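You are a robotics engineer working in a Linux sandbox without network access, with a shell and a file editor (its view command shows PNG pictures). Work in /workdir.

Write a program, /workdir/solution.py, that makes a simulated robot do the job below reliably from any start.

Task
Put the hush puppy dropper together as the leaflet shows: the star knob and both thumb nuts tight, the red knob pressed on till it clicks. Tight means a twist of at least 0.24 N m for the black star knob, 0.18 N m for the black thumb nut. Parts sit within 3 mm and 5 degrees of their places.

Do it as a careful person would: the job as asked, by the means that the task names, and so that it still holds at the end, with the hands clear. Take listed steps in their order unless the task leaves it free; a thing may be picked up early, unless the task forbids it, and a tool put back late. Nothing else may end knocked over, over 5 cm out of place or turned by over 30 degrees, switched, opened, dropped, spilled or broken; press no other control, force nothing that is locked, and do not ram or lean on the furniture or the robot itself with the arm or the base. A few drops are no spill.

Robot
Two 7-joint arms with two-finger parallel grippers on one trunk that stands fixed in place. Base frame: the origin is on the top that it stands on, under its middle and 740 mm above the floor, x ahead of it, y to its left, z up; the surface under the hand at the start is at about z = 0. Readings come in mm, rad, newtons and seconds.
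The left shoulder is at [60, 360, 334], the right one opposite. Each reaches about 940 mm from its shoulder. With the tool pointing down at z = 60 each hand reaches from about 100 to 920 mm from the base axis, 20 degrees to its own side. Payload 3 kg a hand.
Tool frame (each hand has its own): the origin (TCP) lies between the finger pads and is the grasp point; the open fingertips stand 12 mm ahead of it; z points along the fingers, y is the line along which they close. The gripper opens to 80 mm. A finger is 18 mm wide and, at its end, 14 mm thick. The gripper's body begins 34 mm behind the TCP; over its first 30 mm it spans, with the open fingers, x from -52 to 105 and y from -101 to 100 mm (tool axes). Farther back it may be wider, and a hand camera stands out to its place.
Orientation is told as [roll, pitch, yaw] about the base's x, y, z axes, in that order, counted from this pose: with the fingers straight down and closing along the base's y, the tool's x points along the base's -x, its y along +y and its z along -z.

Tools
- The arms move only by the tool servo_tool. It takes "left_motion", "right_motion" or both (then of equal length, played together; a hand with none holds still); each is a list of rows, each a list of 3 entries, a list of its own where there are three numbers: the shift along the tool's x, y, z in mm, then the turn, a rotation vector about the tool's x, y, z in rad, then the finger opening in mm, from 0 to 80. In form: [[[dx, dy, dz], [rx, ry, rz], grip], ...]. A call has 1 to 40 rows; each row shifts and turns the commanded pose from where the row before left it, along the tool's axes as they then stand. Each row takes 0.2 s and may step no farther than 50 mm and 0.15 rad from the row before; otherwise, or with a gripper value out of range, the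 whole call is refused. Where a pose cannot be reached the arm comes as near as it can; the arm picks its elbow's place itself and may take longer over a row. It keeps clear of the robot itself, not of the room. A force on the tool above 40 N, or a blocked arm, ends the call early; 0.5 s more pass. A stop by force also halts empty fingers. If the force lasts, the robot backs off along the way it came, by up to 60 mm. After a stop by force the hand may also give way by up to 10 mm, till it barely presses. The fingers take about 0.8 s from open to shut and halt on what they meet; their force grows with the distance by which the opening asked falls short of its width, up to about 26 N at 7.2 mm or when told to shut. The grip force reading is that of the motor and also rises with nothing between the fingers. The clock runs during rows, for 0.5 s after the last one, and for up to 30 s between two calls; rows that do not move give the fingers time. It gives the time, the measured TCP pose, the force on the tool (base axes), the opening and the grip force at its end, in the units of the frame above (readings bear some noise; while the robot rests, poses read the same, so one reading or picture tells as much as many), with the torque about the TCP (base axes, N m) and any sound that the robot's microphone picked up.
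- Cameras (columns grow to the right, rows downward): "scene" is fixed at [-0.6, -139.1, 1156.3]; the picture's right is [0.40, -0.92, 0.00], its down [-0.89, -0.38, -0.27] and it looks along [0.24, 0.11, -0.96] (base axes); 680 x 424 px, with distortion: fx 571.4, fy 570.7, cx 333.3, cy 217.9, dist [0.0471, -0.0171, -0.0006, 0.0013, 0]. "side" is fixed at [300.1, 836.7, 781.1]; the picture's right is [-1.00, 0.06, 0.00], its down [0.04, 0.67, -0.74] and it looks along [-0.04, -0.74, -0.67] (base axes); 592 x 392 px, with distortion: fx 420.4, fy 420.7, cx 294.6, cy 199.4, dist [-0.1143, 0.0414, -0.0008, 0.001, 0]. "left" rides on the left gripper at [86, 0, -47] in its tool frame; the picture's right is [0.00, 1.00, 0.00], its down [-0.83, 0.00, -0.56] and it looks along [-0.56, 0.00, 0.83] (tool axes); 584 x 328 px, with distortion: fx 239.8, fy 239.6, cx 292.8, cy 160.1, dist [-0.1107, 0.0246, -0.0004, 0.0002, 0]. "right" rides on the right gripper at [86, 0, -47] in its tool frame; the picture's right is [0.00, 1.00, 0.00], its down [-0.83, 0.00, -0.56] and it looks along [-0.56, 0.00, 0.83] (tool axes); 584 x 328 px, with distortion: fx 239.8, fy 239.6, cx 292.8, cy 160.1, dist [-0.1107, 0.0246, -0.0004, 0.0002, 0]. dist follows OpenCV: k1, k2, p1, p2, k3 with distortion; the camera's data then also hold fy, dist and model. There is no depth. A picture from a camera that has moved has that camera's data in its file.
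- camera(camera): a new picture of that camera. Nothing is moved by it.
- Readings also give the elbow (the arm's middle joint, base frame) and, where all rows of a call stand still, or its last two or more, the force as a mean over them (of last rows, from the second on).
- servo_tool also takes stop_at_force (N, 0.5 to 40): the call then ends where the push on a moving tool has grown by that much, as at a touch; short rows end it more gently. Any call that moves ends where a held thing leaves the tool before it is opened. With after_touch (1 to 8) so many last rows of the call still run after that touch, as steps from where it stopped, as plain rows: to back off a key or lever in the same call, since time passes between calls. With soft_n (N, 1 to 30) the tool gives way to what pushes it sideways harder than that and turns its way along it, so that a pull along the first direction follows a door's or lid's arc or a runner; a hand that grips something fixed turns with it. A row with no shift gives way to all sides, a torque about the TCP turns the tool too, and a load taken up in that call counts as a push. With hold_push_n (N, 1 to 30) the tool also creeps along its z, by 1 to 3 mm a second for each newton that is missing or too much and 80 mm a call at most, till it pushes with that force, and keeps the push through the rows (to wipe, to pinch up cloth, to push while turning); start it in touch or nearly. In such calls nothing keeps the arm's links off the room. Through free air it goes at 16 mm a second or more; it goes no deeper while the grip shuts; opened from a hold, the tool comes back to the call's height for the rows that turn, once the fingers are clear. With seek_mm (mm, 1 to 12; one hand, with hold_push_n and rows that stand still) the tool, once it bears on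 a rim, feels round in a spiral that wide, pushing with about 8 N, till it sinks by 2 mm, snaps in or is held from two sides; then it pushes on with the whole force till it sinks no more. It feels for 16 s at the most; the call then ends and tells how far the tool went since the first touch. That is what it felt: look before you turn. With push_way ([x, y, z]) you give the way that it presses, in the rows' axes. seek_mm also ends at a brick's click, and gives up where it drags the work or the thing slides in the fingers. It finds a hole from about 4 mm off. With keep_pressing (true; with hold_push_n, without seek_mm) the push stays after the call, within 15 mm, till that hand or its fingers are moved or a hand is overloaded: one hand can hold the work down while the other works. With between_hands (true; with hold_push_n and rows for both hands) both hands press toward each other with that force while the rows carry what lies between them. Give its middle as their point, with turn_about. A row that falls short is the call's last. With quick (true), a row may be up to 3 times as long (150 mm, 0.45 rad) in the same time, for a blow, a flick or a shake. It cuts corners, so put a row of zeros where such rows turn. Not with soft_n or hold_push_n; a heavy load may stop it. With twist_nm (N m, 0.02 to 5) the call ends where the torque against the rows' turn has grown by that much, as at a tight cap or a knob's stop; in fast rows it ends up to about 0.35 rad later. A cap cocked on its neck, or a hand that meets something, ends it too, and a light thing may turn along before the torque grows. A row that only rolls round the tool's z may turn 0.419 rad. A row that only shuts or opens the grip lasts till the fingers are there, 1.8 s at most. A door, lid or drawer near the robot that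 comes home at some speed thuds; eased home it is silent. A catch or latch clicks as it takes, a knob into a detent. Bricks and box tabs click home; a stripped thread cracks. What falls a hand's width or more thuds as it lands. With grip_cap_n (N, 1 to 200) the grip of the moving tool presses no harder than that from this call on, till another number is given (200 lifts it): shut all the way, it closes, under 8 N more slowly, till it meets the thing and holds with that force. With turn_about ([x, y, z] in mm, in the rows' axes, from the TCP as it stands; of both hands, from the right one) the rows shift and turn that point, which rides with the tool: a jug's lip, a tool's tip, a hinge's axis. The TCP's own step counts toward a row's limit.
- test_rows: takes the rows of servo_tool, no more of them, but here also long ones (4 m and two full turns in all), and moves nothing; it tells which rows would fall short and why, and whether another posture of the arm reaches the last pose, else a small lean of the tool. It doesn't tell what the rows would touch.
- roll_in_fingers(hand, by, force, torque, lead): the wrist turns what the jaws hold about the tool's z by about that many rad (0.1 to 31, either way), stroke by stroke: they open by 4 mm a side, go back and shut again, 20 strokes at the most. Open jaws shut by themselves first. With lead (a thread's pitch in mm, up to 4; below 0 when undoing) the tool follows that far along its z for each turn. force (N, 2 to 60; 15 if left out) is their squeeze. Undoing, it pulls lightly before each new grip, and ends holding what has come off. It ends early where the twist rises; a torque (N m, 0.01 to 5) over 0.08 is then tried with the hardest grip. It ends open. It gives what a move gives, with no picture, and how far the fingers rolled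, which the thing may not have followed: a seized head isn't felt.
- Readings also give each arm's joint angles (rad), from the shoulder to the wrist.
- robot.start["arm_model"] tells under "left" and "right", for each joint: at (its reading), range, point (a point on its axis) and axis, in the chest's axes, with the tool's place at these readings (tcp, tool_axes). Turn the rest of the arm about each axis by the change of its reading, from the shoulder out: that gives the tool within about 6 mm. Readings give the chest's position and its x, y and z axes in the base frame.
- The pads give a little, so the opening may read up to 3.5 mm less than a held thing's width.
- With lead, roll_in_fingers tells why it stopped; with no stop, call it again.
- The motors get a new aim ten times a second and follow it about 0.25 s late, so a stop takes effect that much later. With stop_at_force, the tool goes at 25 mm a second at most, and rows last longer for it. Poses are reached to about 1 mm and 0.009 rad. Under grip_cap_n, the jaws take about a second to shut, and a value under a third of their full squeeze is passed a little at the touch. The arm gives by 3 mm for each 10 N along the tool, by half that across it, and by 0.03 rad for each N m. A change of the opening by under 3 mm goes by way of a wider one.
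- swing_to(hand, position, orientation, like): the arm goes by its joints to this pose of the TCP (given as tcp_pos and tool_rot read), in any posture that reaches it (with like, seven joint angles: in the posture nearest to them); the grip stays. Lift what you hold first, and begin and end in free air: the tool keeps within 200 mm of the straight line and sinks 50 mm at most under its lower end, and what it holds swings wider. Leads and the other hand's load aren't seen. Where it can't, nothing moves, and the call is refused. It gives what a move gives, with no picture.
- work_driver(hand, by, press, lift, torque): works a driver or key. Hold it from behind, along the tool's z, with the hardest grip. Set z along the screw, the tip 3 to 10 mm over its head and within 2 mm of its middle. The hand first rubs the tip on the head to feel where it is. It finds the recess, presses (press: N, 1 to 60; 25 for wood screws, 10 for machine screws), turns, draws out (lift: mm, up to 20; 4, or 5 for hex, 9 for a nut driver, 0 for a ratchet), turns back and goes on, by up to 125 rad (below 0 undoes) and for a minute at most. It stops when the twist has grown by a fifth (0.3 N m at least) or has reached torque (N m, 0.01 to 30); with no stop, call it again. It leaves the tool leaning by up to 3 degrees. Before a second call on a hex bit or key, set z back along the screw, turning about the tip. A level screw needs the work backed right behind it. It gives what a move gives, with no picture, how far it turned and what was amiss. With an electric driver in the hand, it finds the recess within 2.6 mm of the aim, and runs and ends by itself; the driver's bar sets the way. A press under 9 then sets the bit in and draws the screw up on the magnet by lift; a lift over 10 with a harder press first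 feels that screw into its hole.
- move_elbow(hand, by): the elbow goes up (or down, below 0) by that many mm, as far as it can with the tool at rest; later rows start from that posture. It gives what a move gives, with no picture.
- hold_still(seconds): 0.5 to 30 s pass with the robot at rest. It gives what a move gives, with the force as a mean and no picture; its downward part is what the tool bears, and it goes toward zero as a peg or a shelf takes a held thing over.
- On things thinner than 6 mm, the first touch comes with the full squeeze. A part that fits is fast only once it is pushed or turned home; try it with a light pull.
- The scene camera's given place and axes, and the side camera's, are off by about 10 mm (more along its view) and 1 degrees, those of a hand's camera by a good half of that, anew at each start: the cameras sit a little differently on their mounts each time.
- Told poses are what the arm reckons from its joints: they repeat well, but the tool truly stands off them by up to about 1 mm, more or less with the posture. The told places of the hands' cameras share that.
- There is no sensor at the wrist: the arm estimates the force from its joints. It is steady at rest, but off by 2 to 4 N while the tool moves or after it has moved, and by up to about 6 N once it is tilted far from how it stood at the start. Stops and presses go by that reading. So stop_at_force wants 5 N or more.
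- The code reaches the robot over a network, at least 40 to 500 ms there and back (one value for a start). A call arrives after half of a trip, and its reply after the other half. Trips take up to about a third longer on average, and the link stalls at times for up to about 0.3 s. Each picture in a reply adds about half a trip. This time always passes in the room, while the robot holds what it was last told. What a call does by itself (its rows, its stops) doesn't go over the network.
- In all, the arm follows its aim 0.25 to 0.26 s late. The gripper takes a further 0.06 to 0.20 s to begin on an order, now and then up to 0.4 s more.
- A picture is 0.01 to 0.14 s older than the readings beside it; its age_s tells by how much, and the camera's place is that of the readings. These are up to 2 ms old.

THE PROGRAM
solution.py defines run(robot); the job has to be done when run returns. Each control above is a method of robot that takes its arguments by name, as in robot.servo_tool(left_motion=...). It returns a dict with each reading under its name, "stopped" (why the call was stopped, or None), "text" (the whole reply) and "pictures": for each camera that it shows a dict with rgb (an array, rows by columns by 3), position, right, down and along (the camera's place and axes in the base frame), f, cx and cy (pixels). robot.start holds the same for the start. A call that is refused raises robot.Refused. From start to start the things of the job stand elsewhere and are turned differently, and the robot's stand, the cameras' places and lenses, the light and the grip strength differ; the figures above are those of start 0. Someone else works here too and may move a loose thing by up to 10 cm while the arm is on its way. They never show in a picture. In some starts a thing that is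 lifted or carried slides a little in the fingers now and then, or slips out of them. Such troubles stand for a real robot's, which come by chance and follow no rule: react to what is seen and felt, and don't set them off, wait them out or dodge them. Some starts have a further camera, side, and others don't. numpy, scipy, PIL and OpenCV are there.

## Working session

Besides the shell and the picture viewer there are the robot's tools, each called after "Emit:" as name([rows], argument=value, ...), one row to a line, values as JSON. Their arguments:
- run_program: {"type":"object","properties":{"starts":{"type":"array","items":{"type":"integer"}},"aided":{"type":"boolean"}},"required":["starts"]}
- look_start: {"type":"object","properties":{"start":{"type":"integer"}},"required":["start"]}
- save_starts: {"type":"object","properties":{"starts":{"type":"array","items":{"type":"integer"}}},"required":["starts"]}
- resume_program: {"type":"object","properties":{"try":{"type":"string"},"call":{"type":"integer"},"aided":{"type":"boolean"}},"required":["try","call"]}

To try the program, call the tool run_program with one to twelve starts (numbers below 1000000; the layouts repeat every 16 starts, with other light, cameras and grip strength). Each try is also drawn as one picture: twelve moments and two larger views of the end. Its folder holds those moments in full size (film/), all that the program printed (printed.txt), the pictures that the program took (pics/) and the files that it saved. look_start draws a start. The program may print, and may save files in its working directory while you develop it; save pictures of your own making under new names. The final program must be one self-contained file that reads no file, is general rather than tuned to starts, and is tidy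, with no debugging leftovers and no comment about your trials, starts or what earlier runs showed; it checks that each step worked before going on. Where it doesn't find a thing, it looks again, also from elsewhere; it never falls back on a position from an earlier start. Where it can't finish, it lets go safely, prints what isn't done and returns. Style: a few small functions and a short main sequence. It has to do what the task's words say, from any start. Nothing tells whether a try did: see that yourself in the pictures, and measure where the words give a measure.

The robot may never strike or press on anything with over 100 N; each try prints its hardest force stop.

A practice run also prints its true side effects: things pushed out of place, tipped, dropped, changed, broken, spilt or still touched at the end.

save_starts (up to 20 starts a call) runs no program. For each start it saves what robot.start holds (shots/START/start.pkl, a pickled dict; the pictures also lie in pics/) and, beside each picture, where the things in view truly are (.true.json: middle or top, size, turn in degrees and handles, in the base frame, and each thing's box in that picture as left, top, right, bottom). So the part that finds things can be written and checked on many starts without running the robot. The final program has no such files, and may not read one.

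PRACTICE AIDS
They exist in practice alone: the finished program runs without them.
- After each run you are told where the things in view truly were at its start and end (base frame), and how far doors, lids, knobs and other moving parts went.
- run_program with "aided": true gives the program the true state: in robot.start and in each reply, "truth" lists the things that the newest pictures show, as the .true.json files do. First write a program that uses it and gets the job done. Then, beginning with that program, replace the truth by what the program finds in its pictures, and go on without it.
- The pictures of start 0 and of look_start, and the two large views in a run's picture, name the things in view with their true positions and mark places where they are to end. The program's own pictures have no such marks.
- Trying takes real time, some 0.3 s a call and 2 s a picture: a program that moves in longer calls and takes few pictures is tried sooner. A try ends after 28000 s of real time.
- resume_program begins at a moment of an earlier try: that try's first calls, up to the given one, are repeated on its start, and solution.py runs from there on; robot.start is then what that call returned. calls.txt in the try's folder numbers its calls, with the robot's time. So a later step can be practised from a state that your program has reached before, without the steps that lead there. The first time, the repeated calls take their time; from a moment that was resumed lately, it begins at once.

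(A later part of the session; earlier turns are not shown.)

Emit:
run_program(starts=[36,43,41,38,35,34,37,40,42,45], aided=true)

```text
start 36: the program ran to its end; ended at 2185 s after 1529 calls; force stops 0; side effects: none; picture: runs/023_start36/film.png
truly, at the start (base frame, mm): dropper stand middle [380.0, 200.0, 59.0], turned -90.0 degrees; white drip cup middle [392.0, -104.0, 21.0], turned 13.0 degrees; hopper arm middle [417.0, 371.0, 30.0], turned -114.0 degrees; white nozzle middle [211.0, 165.0, 28.0], turned 144.0 degrees; red sealing ring middle [360.0, -30.0, 19.0], turned -90.0 degrees; batter hopper middle [375.0, 556.0, 60.0], turned 143.0 degrees; valve plunger middle [445.0, 50.0, 72.0], turned -90.0 degrees; valve spring middle [461.0, -188.0, 9.0], turned 3.0 degrees; teal bridge middle [310.0, -35.0, 21.0], turned -90.0 degrees; black star knob middle [329.0, -210.0, 14.0], turned -47.0 degrees; black thumb nut middle [143.0, 232.0, 7.0], turned -73.0 degrees; black thumb nut middle [318.0, 100.0, 10.0], turned -124.0 degrees; red lift knob middle [140.0, 79.0, 19.0], turned -49.0 degrees; dropper leaflet middle [600.0, -65.0, 133.0], turned -90.0 degrees; yellow peg board middle [350.0, -35.0, 14.0], turned -90.0 degrees; blue napkin middle [480.0, -392.0, 25.0], its own corners [[474.0, -430.0, 5.0], [546.0, -447.0, 11.0], [532.0, -431.0, 34.0], [450.0, -332.0, 5.0]], 23% lying open
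truly, at the end (base frame, mm): dropper stand middle [380.0, 201.0, 59.0], turned -90.0 degrees; white drip cup middle [346.0, 201.0, 29.0], turned 75.0 degrees; hopper arm middle [394.0, 201.0, 110.0], turned -90.0 degrees; white nozzle middle [345.0, 200.0, 98.0], turned 136.0 degrees; red sealing ring middle [344.0, 201.0, 114.0], turned -110.0 degrees; batter hopper middle [345.0, 200.0, 168.0], turned 90.0 degrees; valve plunger middle [345.0, 199.0, 168.0], turned 52.0 degrees; valve spring middle [419.0, -115.0, 17.0], turned 0.0 degrees; teal bridge middle [310.0, -34.0, 21.0], turned -90.0 degrees; black star knob middle [450.0, 201.0, 118.0], turned -143.0 degrees; black thumb nut middle [143.0, 232.0, 7.0], turned -73.0 degrees; black thumb nut middle [370.0, -92.0, 15.0], turned -104.0 degrees; red lift knob middle [140.0, 79.0, 19.0], turned -49.0 degrees; red napkin middle [296.0, -389.0, 26.0], its own corners [[309.0, -397.0, 14.0], [371.0, -443.0, 14.0], [275.0, -377.0, 43.0], [189.0, -328.0, 1.0]], 30% lying open; yellow t-shirt middle [311.0, 808.0, 41.0], its own corners (two of the hem, then the upper outer ends) [[230.0, 820.0, 6.0], [315.0, 835.0, 5.0], [332.0, 708.0, 5.0], [257.0, 884.0, 6.0]], the middle of its top edge [394.0, 740.0, 6.0], 16% lying open; white linen tray middle [400.0, -412.0, 13.0], turned 0.0 degrees

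start 43: the program ran to its end; ended at 1617 s after 1131 calls; force stops 0; side effects: none; picture: runs/023_start43/film.png
truly, at the start (base frame, mm): dropper stand middle [374.0, 145.0, 59.0], turned -91.0 degrees; white drip cup middle [226.0, 32.0, 21.0], turned 167.0 degrees; hopper arm middle [259.0, 311.0, 30.0], turned -94.0 degrees; white nozzle middle [128.0, -179.0, 28.0], turned 107.0 degrees; red sealing ring middle [360.0, -80.0, 19.0], turned -90.0 degrees; batter hopper middle [453.0, 319.0, 60.0], turned 87.0 degrees; valve plunger middle [445.0, 0.0, 72.0], turned -90.0 degrees; valve spring middle [95.0, 27.0, 16.0], turned 0.0 degrees; teal bridge middle [310.0, -85.0, 21.0], turned -90.0 degrees; black star knob middle [421.0, -72.0, 22.0], turned 10.0 degrees; black thumb nut middle [346.0, -278.0, 7.0], turned -175.0 degrees; black thumb nut middle [137.0, -261.0, 7.0], turned 137.0 degrees; red lift knob middle [277.0, -205.0, 27.0], turned 96.0 degrees; dropper leaflet middle [608.0, -72.0, 133.0], turned -92.0 degrees; yellow parts board middle [345.0, 369.0, 4.0], turned -91.0 degrees; blue napkin middle [480.0, -443.0, 25.0], its own corners [[474.0, -481.0, 5.0], [546.0, -498.0, 11.0], [532.0, -482.0, 34.0], [450.0, -382.0, 5.0]], 23% lying open
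truly, at the end (base frame, mm): dropper stand middle [375.0, 145.0, 59.0], turned -91.0 degrees; white drip cup middle [340.0, 146.0, 29.0], turned -70.0 degrees; hopper arm middle [389.0, 146.0, 110.0], turned -91.0 degrees; white nozzle middle [340.0, 147.0, 98.0], turned 17.0 degrees; red sealing ring middle [339.0, 146.0, 114.0], turned -134.0 degrees; batter hopper middle [340.0, 147.0, 168.0], turned 89.0 degrees; valve plunger middle [340.0, 147.0, 168.0], turned 53.0 degrees; valve spring middle [340.0, 146.0, 180.0], turned -151.0 degrees; teal bridge middle [341.0, 148.0, 202.0], turned -91.0 degrees; black star knob middle [445.0, 144.0, 118.0], turned -2.0 degrees; black thumb nut middle [339.0, 78.0, 214.0], turned 43.0 degrees; black thumb nut middle [341.0, 216.0, 214.0], turned 53.0 degrees; red lift knob middle [340.0, 147.0, 239.0], turned 24.0 degrees; yellow t-shirt middle [311.0, 758.0, 41.0], its own corners (two of the hem, then the upper outer ends) [[231.0, 770.0, 6.0], [315.0, 785.0, 5.0], [332.0, 657.0, 5.0], [257.0, 834.0, 6.0]], the middle of its top edge [394.0, 689.0, 6.0], 16% lying open; red napkin middle [296.0, -440.0, 26.0], its own corners [[309.0, -447.0, 14.0], [371.0, -493.0, 14.0], [275.0, -428.0, 43.0], [189.0, -378.0, 1.0]], 30% lying open; blue napkin middle [480.0, -443.0, 25.0], its own corners [[474.0, -481.0, 5.0], [546.0, -498.0, 11.0], [532.0, -482.0, 34.0], [450.0, -382.0, 5.0]], 23% lying open

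start 41: the program ran to its end; ended at 1690 s after 1203 calls; force stops 0; side effects: none; picture: runs/023_start41/film.png
truly, at the start (base frame, mm): dropper stand middle [386.0, 209.0, 59.0], turned -91.0 degrees; white drip cup middle [422.0, -103.0, 21.0], turned -178.0 degrees; hopper arm middle [408.0, 368.0, 30.0], turned 77.0 degrees; white nozzle middle [463.0, -208.0, 28.0], turned 65.0 degrees; red sealing ring middle [360.0, -30.0, 19.0], turned -90.0 degrees; batter hopper middle [283.0, 618.0, 46.0], turned 179.0 degrees; valve plunger middle [445.0, 50.0, 72.0], turned -90.0 degrees; valve spring middle [190.0, -207.0, 16.0], turned 86.0 degrees; teal bridge middle [310.0, -35.0, 21.0], turned -90.0 degrees; black star knob middle [243.0, 245.0, 14.0], turned -128.0 degrees; black thumb nut middle [187.0, 303.0, 7.0], turned -90.0 degrees; black thumb nut middle [200.0, 132.0, 7.0], turned -154.0 degrees; red lift knob middle [248.0, -231.0, 19.0], turned 109.0 degrees; dropper leaflet middle [616.0, -44.0, 133.0], turned -90.0 degrees; blue napkin middle [480.0, -392.0, 25.0], its own corners [[474.0, -430.0, 5.0], [546.0, -447.0, 11.0], [532.0, -431.0, 34.0], [450.0, -332.0, 5.0]], 23% lying open; yellow peg board middle [350.0, -35.0, 14.0], turned -90.0 degrees
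truly, at the end (base frame, mm): dropper stand middle [386.0, 209.0, 59.0], turned -91.0 degrees; white drip cup middle [351.0, 207.0, 29.0], turned -136.0 degrees; hopper arm middle [399.0, 209.0, 110.0], turned -92.0 degrees; white nozzle middle [351.0, 210.0, 98.0], turned 151.0 degrees; red sealing ring middle [350.0, 211.0, 115.0], turned -108.0 degrees; batter hopper middle [351.0, 211.0, 168.0], turned -93.0 degrees; valve plunger middle [351.0, 211.0, 168.0], turned 24.0 degrees; valve spring middle [351.0, 210.0, 180.0], turned 32.0 degrees; teal bridge middle [351.0, 212.0, 202.0], turned -93.0 degrees; black star knob middle [456.0, 208.0, 118.0], turned -73.0 degrees; black thumb nut middle [348.0, 142.0, 214.0], turned -39.0 degrees; black thumb nut middle [354.0, 280.0, 214.0], turned 152.0 degrees; red lift knob middle [351.0, 211.0, 239.0], turned 31.0 degrees; red napkin middle [296.0, -389.0, 26.0], its own corners [[309.0, -397.0, 14.0], [371.0, -443.0, 14.0], [275.0, -377.0, 43.0], [189.0, -328.0, 1.0]], 30% lying open; yellow t-shirt middle [311.0, 810.0, 41.0], its own corners (two of the hem, then the upper outer ends) [[230.0, 822.0, 6.0], [314.0, 836.0, 5.0], [330.0, 709.0, 5.0], [256.0, 887.0, 6.0]], the middle of its top edge [393.0, 741.0, 6.0], 16% lying open; white linen tray middle [400.0, -412.0, 13.0], turned 0.0 degrees

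start 38: the program ran to its end; ended at 1721 s after 1164 calls; force stops 0; side effects: none; picture: runs/023_start38/film.png
truly, at the start (base frame, mm): dropper stand middle [384.0, 200.0, 59.0], turned -98.0 degrees; white drip cup middle [446.0, -213.0, 13.0], turned -92.0 degrees; hopper arm middle [421.0, 345.0, 30.0], turned 89.0 degrees; white nozzle middle [106.0, -34.0, 28.0], turned -103.0 degrees; red sealing ring middle [360.0, -30.0, 19.0], turned -90.0 degrees; batter hopper middle [421.0, 506.0, 60.0], turned -43.0 degrees; valve plunger middle [445.0, 50.0, 72.0], turned -90.0 degrees; valve spring middle [114.0, 85.0, 16.0], turned -24.0 degrees; teal bridge middle [310.0, -35.0, 21.0], turned -90.0 degrees; black star knob middle [437.0, -101.0, 22.0], turned -141.0 degrees; black thumb nut middle [188.0, 285.0, 7.0], turned 119.0 degrees; black thumb nut middle [207.0, 187.0, 7.0], turned -58.0 degrees; red lift knob middle [324.0, -223.0, 19.0], turned -111.0 degrees; dropper leaflet middle [613.0, -43.0, 133.0], turned -92.0 degrees; blue napkin middle [480.0, -393.0, 25.0], its own corners [[474.0, -431.0, 5.0], [546.0, -448.0, 11.0], [532.0, -432.0, 34.0], [450.0, -332.0, 5.0]], 23% lying open; white linen tray middle [400.0, -412.0, 13.0], turned 0.0 degrees
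truly, at the end (base frame, mm): dropper stand middle [384.0, 200.0, 59.0], turned -98.0 degrees; white drip cup middle [350.0, 205.0, 29.0], turned -41.0 degrees; hopper arm middle [398.0, 198.0, 110.0], turned -98.0 degrees; white nozzle middle [350.0, 205.0, 98.0], turned 127.0 degrees; red sealing ring middle [350.0, 205.0, 114.0], turned -113.0 degrees; batter hopper middle [350.0, 206.0, 168.0], turned -98.0 degrees; valve plunger middle [350.0, 205.0, 168.0], turned 45.0 degrees; valve spring middle [351.0, 206.0, 180.0], turned -100.0 degrees; teal bridge middle [350.0, 205.0, 202.0], turned -98.0 degrees; black star knob middle [454.0, 190.0, 118.0], turned -136.0 degrees; black thumb nut middle [340.0, 137.0, 214.0], turned -162.0 degrees; black thumb nut middle [360.0, 274.0, 214.0], turned 41.0 degrees; red lift knob middle [350.0, 205.0, 239.0], turned 156.0 degrees; red napkin middle [296.0, -390.0, 26.0], its own corners [[309.0, -397.0, 14.0], [371.0, -443.0, 14.0], [275.0, -378.0, 43.0], [189.0, -328.0, 1.0]], 30% lying open; yellow t-shirt middle [311.0, 808.0, 41.0], its own corners (two of the hem, then the upper outer ends) [[231.0, 820.0, 6.0], [315.0, 835.0, 5.0], [332.0, 707.0, 5.0], [257.0, 884.0, 6.0]], the middle of its top edge [394.0, 739.0, 6.0], 16% lying open; white linen tray middle [400.0, -412.0, 13.0], turned 0.0 degrees

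start 35: the program ran to its end; ended at 1761 s after 1298 calls; force stops 1, the hardest at 40 N; side effects: none; picture: runs/023_start35/film.png
truly, at the start (base frame, mm): dropper stand middle [380.0, 200.0, 59.0], turned -90.0 degrees; white drip cup middle [375.0, 83.0, 21.0], turned -26.0 degrees; hopper arm middle [309.0, 375.0, 30.0], turned -90.0 degrees; white nozzle middle [245.0, 279.0, 28.0], turned 164.0 degrees; red sealing ring middle [360.0, -30.0, 19.0], turned -90.0 degrees; batter hopper middle [299.0, 557.0, 60.0], turned -74.0 degrees; valve plunger middle [445.0, 50.0, 72.0], turned -90.0 degrees; valve spring middle [152.0, 103.0, 16.0], turned -72.0 degrees; teal bridge middle [310.0, -35.0, 21.0], turned -90.0 degrees; black star knob middle [293.0, -239.0, 14.0], turned 77.0 degrees; black thumb nut middle [397.0, -224.0, 7.0], turned 72.0 degrees; black thumb nut middle [103.0, 4.0, 7.0], turned 36.0 degrees; red lift knob middle [162.0, 15.0, 19.0], turned -66.0 degrees; dropper leaflet middle [601.0, -35.0, 133.0], turned -91.0 degrees; yellow parts board middle [350.0, 435.0, 4.0], turned -90.0 degrees; yellow peg board middle [350.0, -35.0, 14.0], turned -90.0 degrees
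truly, at the end (base frame, mm): dropper stand middle [381.0, 201.0, 59.0], turned -89.0 degrees; white drip cup middle [346.0, 201.0, 29.0], turned -39.0 degrees; hopper arm middle [394.0, 202.0, 110.0], turned -90.0 degrees; white nozzle middle [346.0, 203.0, 98.0], turned 102.0 degrees; red sealing ring middle [345.0, 204.0, 115.0], turned -70.0 degrees; batter hopper middle [346.0, 203.0, 169.0], turned -90.0 degrees; valve plunger middle [345.0, 203.0, 168.0], turned 58.0 degrees; valve spring middle [346.0, 202.0, 180.0], turned -136.0 degrees; teal bridge middle [345.0, 204.0, 202.0], turned -90.0 degrees; black star knob middle [451.0, 202.0, 118.0], turned 45.0 degrees; black thumb nut middle [346.0, 134.0, 214.0], turned -139.0 degrees; black thumb nut middle [345.0, 272.0, 214.0], turned 35.0 degrees; red lift knob middle [345.0, 203.0, 239.0], turned -92.0 degrees; red napkin middle [296.0, -390.0, 26.0], its own corners [[309.0, -397.0, 14.0], [371.0, -443.0, 14.0], [275.0, -378.0, 43.0], [189.0, -328.0, 1.0]], 30% lying open; yellow t-shirt middle [311.0, 808.0, 41.0], its own corners (two of the hem, then the upper outer ends) [[231.0, 820.0, 6.0], [315.0, 835.0, 5.0], [332.0, 707.0, 5.0], [257.0, 884.0, 6.0]], the middle of its top edge [394.0, 739.0, 6.0], 16% lying open; white linen tray middle [400.0, -412.0, 13.0], turned 0.0 degrees

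start 34: the program ran to its end; ended at 2800 s after 1883 calls; force stops 0; side effects: none; picture: runs/023_start34/film.png
truly, at the start (base frame, mm): dropper stand middle [353.0, 196.0, 59.0], turned -92.0 degrees; white drip cup middle [100.0, 21.0, 13.0], turned -44.0 degrees; hopper arm middle [351.0, 353.0, 30.0], turned 77.0 degrees; white nozzle middle [242.0, -128.0, 36.0], turned 171.0 degrees; red sealing ring middle [360.0, -30.0, 19.0], turned -90.0 degrees; batter hopper middle [380.0, 556.0, 60.0], turned -27.0 degrees; valve plunger middle [445.0, 50.0, 72.0], turned -90.0 degrees; valve spring middle [399.0, -130.0, 24.0], turned -115.0 degrees; teal bridge middle [310.0, -35.0, 21.0], turned -90.0 degrees; black star knob middle [302.0, -224.0, 14.0], turned -174.0 degrees; black thumb nut middle [184.0, 156.0, 7.0], turned 52.0 degrees; black thumb nut middle [234.0, -215.0, 7.0], turned -111.0 degrees; red lift knob middle [462.0, -241.0, 19.0], turned 105.0 degrees; dropper leaflet middle [609.0, -48.0, 133.0], turned -87.0 degrees; blue napkin middle [480.0, -393.0, 25.0], its own corners [[474.0, -431.0, 5.0], [546.0, -448.0, 11.0], [532.0, -432.0, 34.0], [450.0, -332.0, 5.0]], 23% lying open; red napkin middle [296.0, -390.0, 26.0], its own corners [[309.0, -397.0, 14.0], [371.0, -443.0, 14.0], [275.0, -378.0, 43.0], [189.0, -328.0, 1.0]], 30% lying open
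truly, at the end (base frame, mm): dropper stand middle [354.0, 197.0, 59.0], turned -91.0 degrees; white drip cup middle [319.0, 198.0, 29.0], turned -150.0 degrees; hopper arm middle [368.0, 199.0, 110.0], turned -94.0 degrees; white nozzle middle [318.0, 202.0, 98.0], turned 108.0 degrees; red sealing ring middle [318.0, 201.0, 114.0], turned -113.0 degrees; batter hopper middle [319.0, 202.0, 168.0], turned -95.0 degrees; valve plunger middle [319.0, 202.0, 168.0], turned 54.0 degrees; valve spring middle [318.0, 201.0, 180.0], turned -18.0 degrees; teal bridge middle [319.0, 202.0, 202.0], turned -95.0 degrees; black star knob middle [424.0, 195.0, 118.0], turned -75.0 degrees; black thumb nut middle [314.0, 133.0, 214.0], turned 166.0 degrees; black thumb nut middle [325.0, 270.0, 214.0], turned 155.0 degrees; red lift knob middle [319.0, 202.0, 239.0], turned 155.0 degrees; red napkin middle [296.0, -390.0, 26.0], its own corners [[309.0, -397.0, 14.0], [371.0, -443.0, 14.0], [275.0, -378.0, 43.0], [189.0, -328.0, 1.0]], 30% lying open; white linen tray middle [400.0, -412.0, 13.0], turned 0.0 degrees; blue napkin middle [480.0, -393.0, 25.0], its own corners [[474.0, -431.0, 5.0], [546.0, -448.0, 11.0], [532.0, -432.0, 34.0], [450.0, -332.0, 5.0]], 23% lying open
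                                  ^^^^^^^^^^^^^^^^^^^^^^^^^^^^^^^^^^^^
RuntimeError: dev time limit

start 37: the program ran to its end; ended at 1677 s after 1163 calls; force stops 0; side effects: none; picture: runs/023_start37/film.png
truly, at the start (base frame, mm): dropper stand middle [322.0, 78.0, 59.0], turned 88.0 degrees; white drip cup middle [224.0, -307.0, 13.0], turned -92.0 degrees; hopper arm middle [342.0, 274.0, 30.0], turned -89.0 degrees; white nozzle middle [186.0, -175.0, 28.0], turned 173.0 degrees; red sealing ring middle [360.0, -130.0, 19.0], turned -90.0 degrees; batter hopper middle [319.0, 428.0, 60.0], turned 142.0 degrees; valve plunger middle [445.0, -50.0, 72.0], turned -90.0 degrees; valve spring middle [467.0, 138.0, 16.0], turned -47.0 degrees; teal bridge middle [310.0, -135.0, 21.0], turned -90.0 degrees; black star knob middle [369.0, 185.0, 14.0], turned -108.0 degrees; black thumb nut middle [397.0, -345.0, 7.0], turned -18.0 degrees; black thumb nut middle [181.0, -24.0, 7.0], turned 150.0 degrees; red lift knob middle [178.0, -83.0, 19.0], turned 42.0 degrees; dropper leaflet middle [620.0, -154.0, 133.0], turned -90.0 degrees; yellow parts board middle [382.0, 334.0, 4.0], turned -89.0 degrees; blue napkin middle [480.0, -493.0, 25.0], its own corners [[474.0, -531.0, 5.0], [546.0, -548.0, 11.0], [532.0, -532.0, 34.0], [450.0, -432.0, 5.0]], 23% lying open
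truly, at the end (base frame, mm): dropper stand middle [322.0, 78.0, 59.0], turned 89.0 degrees; white drip cup middle [357.0, 76.0, 29.0], turned -151.0 degrees; hopper arm middle [307.0, 78.0, 110.0], turned 89.0 degrees; white nozzle middle [357.0, 77.0, 98.0], turned -132.0 degrees; red sealing ring middle [356.0, 78.0, 114.0], turned -15.0 degrees; batter hopper middle [356.0, 78.0, 168.0], turned 88.0 degrees; valve plunger middle [356.0, 77.0, 168.0], turned -94.0 degrees; valve spring middle [356.0, 78.0, 180.0], turned -84.0 degrees; teal bridge middle [356.0, 78.0, 202.0], turned -92.0 degrees; black star knob middle [252.0, 79.0, 118.0], turned 178.0 degrees; black thumb nut middle [358.0, 147.0, 214.0], turned -142.0 degrees; black thumb nut middle [354.0, 9.0, 214.0], turned 56.0 degrees; red lift knob middle [356.0, 77.0, 239.0], turned 29.0 degrees; yellow t-shirt middle [311.0, 708.0, 41.0], its own corners (two of the hem, then the upper outer ends) [[231.0, 720.0, 6.0], [315.0, 735.0, 5.0], [332.0, 607.0, 5.0], [257.0, 784.0, 6.0]], the middle of its top edge [394.0, 639.0, 6.0], 16% lying open; red napkin middle [296.0, -490.0, 26.0], its own corners [[309.0, -497.0, 14.0], [371.0, -543.0, 14.0], [275.0, -478.0, 43.0], [189.0, -428.0, 1.0]], 30% lying open; blue laundry basket middle [400.0, 700.0, 35.0], turned -90.0 degrees

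start 40: the program ran to its end; ended at 2086 s after 1852 calls; force stops 0; side effects: none; picture: runs/023_start40/film.png
truly, at the start (base frame, mm): dropper stand middle [180.0, 103.0, 59.0], turned 91.0 degrees; white drip cup middle [331.0, -314.0, 13.0], turned 112.0 degrees; hopper arm middle [312.0, 275.0, 30.0], turned 78.0 degrees; white nozzle middle [405.0, 107.0, 28.0], turned -22.0 degrees; red sealing ring middle [360.0, -130.0, 19.0], turned -90.0 degrees; batter hopper middle [371.0, 456.0, 60.0], turned -163.0 degrees; valve plunger middle [445.0, -50.0, 72.0], turned -90.0 degrees; valve spring middle [455.0, 40.0, 16.0], turned 115.0 degrees; teal bridge middle [310.0, -135.0, 21.0], turned -90.0 degrees; black star knob middle [249.0, -92.0, 22.0], turned 20.0 degrees; black thumb nut middle [147.0, -100.0, 7.0], turned 115.0 degrees; black thumb nut middle [189.0, -196.0, 7.0], turned 176.0 degrees; red lift knob middle [122.0, -210.0, 19.0], turned -40.0 degrees; dropper leaflet middle [601.0, -144.0, 133.0], turned -92.0 degrees; yellow parts board middle [387.0, 355.0, 4.0], turned -92.0 degrees
truly, at the end (base frame, mm): dropper stand middle [180.0, 103.0, 59.0], turned 91.0 degrees; white drip cup middle [215.0, 104.0, 29.0], turned 56.0 degrees; hopper arm middle [166.0, 103.0, 110.0], turned 92.0 degrees; white nozzle middle [216.0, 105.0, 98.0], turned 34.0 degrees; red sealing ring middle [215.0, 106.0, 114.0], turned -106.0 degrees; batter hopper middle [215.0, 106.0, 168.0], turned 92.0 degrees; valve plunger middle [216.0, 105.0, 168.0], turned 41.0 degrees; valve spring middle [218.0, 105.0, 180.0], turned 96.0 degrees; teal bridge middle [216.0, 105.0, 202.0], turned -88.0 degrees; black star knob middle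 [110.0, 102.0, 118.0], turned -35.0 degrees; black thumb nut middle [212.0, 175.0, 216.0], turned -29.0 degrees; black thumb nut middle [189.0, -196.0, 7.0], turned 176.0 degrees; red lift knob middle [122.0, -210.0, 19.0], turned -40.0 degrees; yellow t-shirt middle [311.0, 708.0, 41.0], its own corners (two of the hem, then the upper outer ends) [[231.0, 720.0, 6.0], [315.0, 735.0, 5.0], [332.0, 607.0, 5.0], [257.0, 784.0, 6.0]], the middle of its top edge [394.0, 639.0, 6.0], 16% lying open; red napkin middle [296.0, -490.0, 26.0], its own corners [[309.0, -497.0, 14.0], [371.0, -543.0, 14.0], [275.0, -478.0, 43.0], [189.0, -428.0, 1.0]], 30% lying open; blue laundry basket middle [400.0, 700.0, 35.0], turned -90.0 degrees

start 42: the program ran to its end; ended at 1974 s after 1268 calls; force stops 0; side effects: none; picture: runs/023_start42/film.png
truly, at the start (base frame, mm): dropper stand middle [354.0, 209.0, 59.0], turned -91.0 degrees; white drip cup middle [182.0, -57.0, 13.0], turned 88.0 degrees; hopper arm middle [125.0, 196.0, 22.0], turned 118.0 degrees; white nozzle middle [110.0, -115.0, 28.0], turned -179.0 degrees; red sealing ring middle [360.0, -30.0, 19.0], turned -90.0 degrees; batter hopper middle [346.0, 438.0, 60.0], turned 52.0 degrees; valve plunger middle [445.0, 50.0, 72.0], turned -90.0 degrees; valve spring middle [252.0, 26.0, 24.0], turned 113.0 degrees; teal bridge middle [310.0, -35.0, 21.0], turned -90.0 degrees; black star knob middle [145.0, 13.0, 14.0], turned 49.0 degrees; black thumb nut middle [310.0, 80.0, 15.0], turned -105.0 degrees; black thumb nut middle [261.0, -132.0, 15.0], turned 26.0 degrees; red lift knob middle [378.0, -238.0, 19.0], turned 24.0 degrees; dropper leaflet middle [618.0, -66.0, 133.0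], turned -91.0 degrees; blue napkin middle [480.0, -393.0, 25.0], its own corners [[474.0, -431.0, 5.0], [546.0, -448.0, 11.0], [532.0, -432.0, 34.0], [450.0, -332.0, 5.0]], 23% lying open; yellow parts board middle [352.0, 477.0, 4.0], turned -105.0 degrees
truly, at the end (base frame, mm): dropper stand middle [354.0, 209.0, 59.0], turned -92.0 degrees; white drip cup middle [319.0, 210.0, 29.0], turned -113.0 degrees; hopper arm middle [369.0, 209.0, 110.0], turned -92.0 degrees; white nozzle middle [320.0, 211.0, 98.0], turned 132.0 degrees; red sealing ring middle [320.0, 212.0, 115.0], turned -77.0 degrees; batter hopper middle [320.0, 211.0, 169.0], turned 87.0 degrees; valve plunger middle [320.0, 211.0, 168.0], turned 32.0 degrees; valve spring middle [319.0, 210.0, 180.0], turned -180.0 degrees; teal bridge middle [321.0, 212.0, 202.0], turned -92.0 degrees; black star knob middle [424.0, 206.0, 118.0], turned -90.0 degrees; black thumb nut middle [323.0, 280.0, 214.0], turned -98.0 degrees; black thumb nut middle [317.0, 142.0, 214.0], turned 13.0 degrees; red lift knob middle [320.0, 211.0, 239.0], turned -114.0 degrees; red napkin middle [296.0, -390.0, 26.0], its own corners [[309.0, -397.0, 14.0], [371.0, -443.0, 14.0], [275.0, -378.0, 43.0], [189.0, -328.0, 1.0]], 30% lying open; yellow t-shirt middle [311.0, 808.0, 41.0], its own corners (two of the hem, then the upper outer ends) [[231.0, 820.0, 6.0], [315.0, 835.0, 5.0], [332.0, 707.0, 5.0], [257.0, 884.0, 6.0]], the middle of its top edge [394.0, 739.0, 6.0], 16% lying open; white linen tray middle [400.0, -412.0, 13.0], turned 0.0 degrees

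start 45: the program ran to its end; ended at 1649 s after 1191 calls; force stops 0; side effects: none; picture: runs/023_start45/film.png
truly, at the start (base frame, mm): dropper stand middle [368.0, 169.0, 59.0], turned -93.0 degrees; white drip cup middle [330.0, -283.0, 13.0], turned -173.0 degrees; hopper arm middle [362.0, 319.0, 30.0], turned 81.0 degrees; white nozzle middle [184.0, 207.0, 28.0], turned -149.0 degrees; red sealing ring middle [360.0, -80.0, 19.0], turned -90.0 degrees; batter hopper middle [337.0, 503.0, 60.0], turned -82.0 degrees; valve plunger middle [445.0, 0.0, 72.0], turned -90.0 degrees; valve spring middle [231.0, -173.0, 24.0], turned 177.0 degrees; teal bridge middle [310.0, -85.0, 21.0], turned -90.0 degrees; black star knob middle [279.0, 65.0, 16.0], turned -54.0 degrees; black thumb nut middle [333.0, 38.0, 15.0], turned -15.0 degrees; black thumb nut middle [166.0, -120.0, 7.0], turned 109.0 degrees; red lift knob middle [432.0, 61.0, 19.0], turned -62.0 degrees; dropper leaflet middle [614.0, -77.0, 133.0], turned -91.0 degrees; yellow parts board middle [354.0, 393.0, 4.0], turned -95.0 degrees; yellow peg board middle [350.0, -85.0, 14.0], turned -90.0 degrees
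truly, at the end (base frame, mm): dropper stand middle [369.0, 170.0, 59.0], turned -92.0 degrees; white drip cup middle [334.0, 171.0, 29.0], turned -52.0 degrees; hopper arm middle [383.0, 169.0, 110.0], turned -91.0 degrees; white nozzle middle [334.0, 169.0, 98.0], turned -60.0 degrees; red sealing ring middle [335.0, 170.0, 115.0], turned 11.0 degrees; batter hopper middle [333.0, 169.0, 169.0], turned -91.0 degrees; valve plunger middle [334.0, 170.0, 168.0], turned 41.0 degrees; valve spring middle [333.0, 169.0, 180.0], turned 116.0 degrees; teal bridge middle [334.0, 170.0, 202.0], turned -92.0 degrees; black star knob middle [439.0, 168.0, 118.0], turned 50.0 degrees; black thumb nut middle [335.0, 238.0, 214.0], turned 32.0 degrees; black thumb nut middle [331.0, 101.0, 214.0], turned -36.0 degrees; red lift knob middle [334.0, 170.0, 239.0], turned -58.0 degrees; yellow t-shirt middle [311.0, 758.0, 41.0], its own corners (two of the hem, then the upper outer ends) [[231.0, 770.0, 6.0], [315.0, 785.0, 5.0], [332.0, 657.0, 5.0], [257.0, 834.0, 6.0]], the middle of its top edge [394.0, 689.0, 6.0], 16% lying open; red napkin middle [296.0, -440.0, 26.0], its own corners [[309.0, -447.0, 14.0], [371.0, -493.0, 14.0], [275.0, -428.0, 43.0], [189.0, -378.0, 1.0]], 30% lying open; blue napkin middle [480.0, -443.0, 25.0], its own corners [[474.0, -481.0, 5.0], [546.0, -498.0, 11.0], [532.0, -482.0, 34.0], [450.0, -382.0, 5.0]], 23% lying open
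```

```bash
cd /workdir && grep -e STOP -e Setback -e Stopped -e assembled runs/023_*/log.txt | cut -c1-220 | head -60; wc -l src/*
```

```text
runs/023_start34/log.txt:[174 256] STOP servo_tool stopped in row 6 (left hand): the force on the tool changed by as much as was asked; the commanded pose now lies on the row's line, as far along as th
runs/023_start34/log.txt:[260 380] STOP servo_tool stopped in row 10 (right hand): the force on the tool changed by as much as was asked; the commanded pose now lies on the row's line, as far along as 
runs/023_start34/log.txt:[305 438] STOP servo_tool stopped in row 6 (left hand): the held thing left the tool; the commanded pose is now the measured one
runs/023_start34/log.txt:[305 438] Setback with the star knob: the star knob slipped out of the fingers
runs/023_start34/log.txt:[440 652] STOP servo_tool stopped in row 5 (left hand): the held thing left the tool; the commanded pose is now the measured one
runs/023_start34/log.txt:[440 652] Setback with the star knob: the star knob slipped out of the fingers
runs/023_start34/log.txt:[617 926] STOP servo_tool stopped in row 6 (left hand): the force on the tool changed by as much as was asked; the commanded pose now lies on the row's line, as far along as th
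runs/023_start34/log.txt:[684 1042] STOP servo_tool stopped in row 10 (left hand): the torque grew by the amount asked; the commanded pose is now the measured one
runs/023_start34/log.txt:[689 1049] STOP servo_tool stopped in row 2 (left hand): the torque grew by the amount asked; the commanded pose is now the measured one
runs/023_start34/log.txt:[751 1122] STOP servo_tool stopped in row 17 (left hand): the force on the tool changed by as much as was asked; the commanded pose now lies on the row's line, as far along as t
runs/023_start34/log.txt:[794 1171] STOP servo_tool stopped in row 4 (right hand): the force on the tool changed by as much as was asked; the commanded pose now lies on the row's line, as far along as t
runs/023_start34/log.txt:[912 1324] STOP servo_tool stopped in row 7 (left hand): the force on the tool changed by as much as was asked; the commanded pose now lies on the row's line, as far along as th
runs/023_start34/log.txt:[913 1327] STOP servo_tool stopped in row 5 (left hand): it sank and bears again, or is held from two sides; the commanded pose is now the measured one
runs/023_start34/log.txt:[979 1416] STOP servo_tool stopped in row 34 (right hand): the force on the tool changed by as much as was asked; the commanded pose now lies on the row's line, as far along as 
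runs/023_start34/log.txt:[1101 1562] STOP servo_tool stopped in row 19 (right hand): the force on the tool changed by as much as was asked; the commanded pose now lies on the row's line, as far along as 
runs/023_start34/log.txt:[1160 1634] STOP servo_tool stopped in row 7 (right hand): the force on the tool changed by as much as was asked; the commanded pose now lies on the row's line, as far along as t
runs/023_start34/log.txt:[1217 1726] STOP servo_tool stopped in row 3 (right hand): the torque grew by the amount asked; the commanded pose is now the measured one
runs/023_start34/log.txt:[1232 1753] STOP servo_tool stopped in row 9 (right hand): the torque grew by the amount asked; the commanded pose is now the measured one
runs/023_start34/log.txt:[1237 1760] STOP servo_tool stopped in row 3 (right hand): the torque grew by the amount asked; the commanded pose is now the measured one
runs/023_start34/log.txt:[1304 1849] STOP servo_tool stopped in row 7 (left hand): the force on the tool changed by as much as was asked; the commanded pose now lies on the row's line, as far along as th
runs/023_start34/log.txt:[1341 1914] STOP servo_tool stopped in row 7 (right hand): the torque grew by the amount asked; the commanded pose is now the measured one
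runs/023_start34/log.txt:[1381 1986] STOP servo_tool stopped in row 5 (right hand): the torque grew by the amount asked; the commanded pose is now the measured one
runs/023_start34/log.txt:[1386 1994] STOP servo_tool stopped in row 8 (right hand): the torque grew by the amount asked; the commanded pose is now the measured one
runs/023_start34/log.txt:[1447 2068] STOP servo_tool stopped in row 5 (right hand): the force on the tool changed by as much as was asked; the commanded pose now lies on the row's line, as far along as t
runs/023_start34/log.txt:[1463 2099] STOP servo_tool stopped in row 5 (right hand): the force on the tool changed by as much as was asked; the commanded pose now lies on the row's line, as far along as t
runs/023_start34/log.txt:[1479 2130] STOP servo_tool stopped in row 5 (right hand): the force on the tool changed by as much as was asked; the commanded pose now lies on the row's line, as far along as t
runs/023_start34/log.txt:[1481 2149] Setback with the red knob: the red knob does not go in
runs/023_start34/log.txt:[1491 2169] STOP servo_tool stopped in row 10 (right hand): the force on the tool changed by as much as was asked; the commanded pose now lies on the row's line, as far along as 
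runs/023_start34/log.txt:[1537 2223] STOP servo_tool stopped in row 5 (right hand): the force on the tool changed by as much as was asked; the commanded pose now lies on the row's line, as far along as t
runs/023_start34/log.txt:[1553 2254] STOP servo_tool stopped in row 4 (right hand): the force on the tool changed by as much as was asked; the commanded pose now lies on the row's line, as far along as t
runs/023_start34/log.txt:[1569 2286] STOP servo_tool stopped in row 6 (right hand): the force on the tool changed by as much as was asked; the commanded pose now lies on the row's line, as far along as t
runs/023_start34/log.txt:[1571 2304] Setback with the red knob: the red knob does not go in
runs/023_start34/log.txt:[1581 2325] STOP servo_tool stopped in row 10 (right hand): the force on the tool changed by as much as was asked; the commanded pose now lies on the row's line, as far along as 
runs/023_start34/log.txt:[1627 2378] STOP servo_tool stopped in row 5 (right hand): the force on the tool changed by as much as was asked; the commanded pose now lies on the row's line, as far along as t
runs/023_start34/log.txt:[1643 2409] STOP servo_tool stopped in row 4 (right hand): the force on the tool changed by as much as was asked; the commanded pose now lies on the row's line, as far along as t
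runs/023_start34/log.txt:[1659 2441] STOP servo_tool stopped in row 5 (right hand): the force on the tool changed by as much as was asked; the commanded pose now lies on the row's line, as far along as t
runs/023_start34/log.txt:[1661 2459] Setback with the red knob: the red knob does not go in
runs/023_start34/log.txt:[1666 2470] Setback with the red knob: the red knob slipped out of the fingers
runs/023_start34/log.txt:[1822 2702] STOP servo_tool stopped in row 5 (left hand): the force on the tool changed by as much as was asked; the commanded pose now lies on the row's line, as far along as th
runs/023_start34/log.txt:[1838 2733] STOP servo_tool stopped in row 5 (left hand): the force on the tool changed by as much as was asked; the commanded pose now lies on the row's line, as far along as th
runs/023_start34/log.txt:[1854 2765] STOP servo_tool stopped in row 8 (left hand): the force on the tool changed by as much as was asked; the commanded pose now lies on the row's line, as far along as th
runs/023_start34/log.txt:[1875 2794] STOP servo_tool stopped in row 8 (left hand): the force on the tool changed by as much as was asked; the commanded pose now lies on the row's line, as far along as th
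runs/023_start35/log.txt:[152 217] STOP servo_tool stopped in row 6 (right hand): the force on the tool changed by as much as was asked; the commanded pose now lies on the row's line, as far along as t
runs/023_start35/log.txt:[204 288] STOP servo_tool stopped in row 1 (left hand): the held thing left the tool; the commanded pose is now the measured one
runs/023_start35/log.txt:[204 288] Setback with the arm: the arm slipped out of the fingers
runs/023_start35/log.txt:[355 495] STOP servo_tool stopped in row 8 (left hand): the force on the tool changed by as much as was asked; the commanded pose now lies on the row's line, as far along as th
runs/023_start35/log.txt:[417 578] STOP servo_tool stopped in row 6 (left hand): the force on the tool changed by as much as was asked; the commanded pose now lies on the row's line, as far along as th
runs/023_start35/log.txt:[489 699] STOP servo_tool stopped in row 3 (left hand): the torque grew by the amount asked; the commanded pose is now the measured one
runs/023_start35/log.txt:[494 704] STOP servo_tool stopped in row 3 (left hand): the torque grew by the amount asked; the commanded pose is now the measured one
runs/023_start35/log.txt:[557 785] STOP servo_tool stopped in row 18 (right hand): the force on the tool changed by as much as was asked; the commanded pose now lies on the row's line, as far along as 
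runs/023_start35/log.txt:[595 825] STOP servo_tool stopped in row 3 (right hand): the force on the tool changed by as much as was asked; the commanded pose now lies on the row's line, as far along as t
runs/023_start35/log.txt:[596 826] STOP servo_tool stopped in row 1 (right hand): the force on the tool passed its limit at 40 N (the readings are from after the stop); the commanded pose is now the me
runs/023_start35/log.txt:[596 826] Setback with the ring: the fingers missed the ring
runs/023_start35/log.txt:[619 848] STOP servo_tool stopped in row 4 (right hand): the force on the tool changed by as much as was asked; the commanded pose now lies on the row's line, as far along as t
runs/023_start35/log.txt:[737 1013] STOP servo_tool stopped in row 10 (left hand): the force on the tool changed by as much as was asked; the commanded pose now lies on the row's line, as far along as t
runs/023_start35/log.txt:[803 1100] STOP servo_tool stopped in row 34 (right hand): the force on the tool changed by as much as was asked; the commanded pose now lies on the row's line, as far along as 
runs/023_start35/log.txt:[986 1316] STOP servo_tool stopped in row 7 (right hand): the force on the tool changed by as much as was asked; the commanded pose now lies on the row's line, as far along as t
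runs/023_start35/log.txt:[1053 1427] STOP servo_tool stopped in row 4 (right hand): the torque grew by the amount asked; the commanded pose is now the measured one
runs/023_start35/log.txt:[1058 1436] STOP servo_tool stopped in row 15 (right hand): the torque grew by the amount asked; the commanded pose is now the measured one
runs/023_start35/log.txt:[1124 1518] STOP servo_tool stopped in row 7 (left hand): the force on the tool changed by as much as was asked; the commanded pose now lies on the row's line, as far along as th
   90 src/10_head.py
  149 src/20_shapes.py
  251 src/30_views.py
  148 src/40_find.py
  301 src/50_arm.py
  336 src/60_plan.py
  425 src/70_work.py
 1700 total
```

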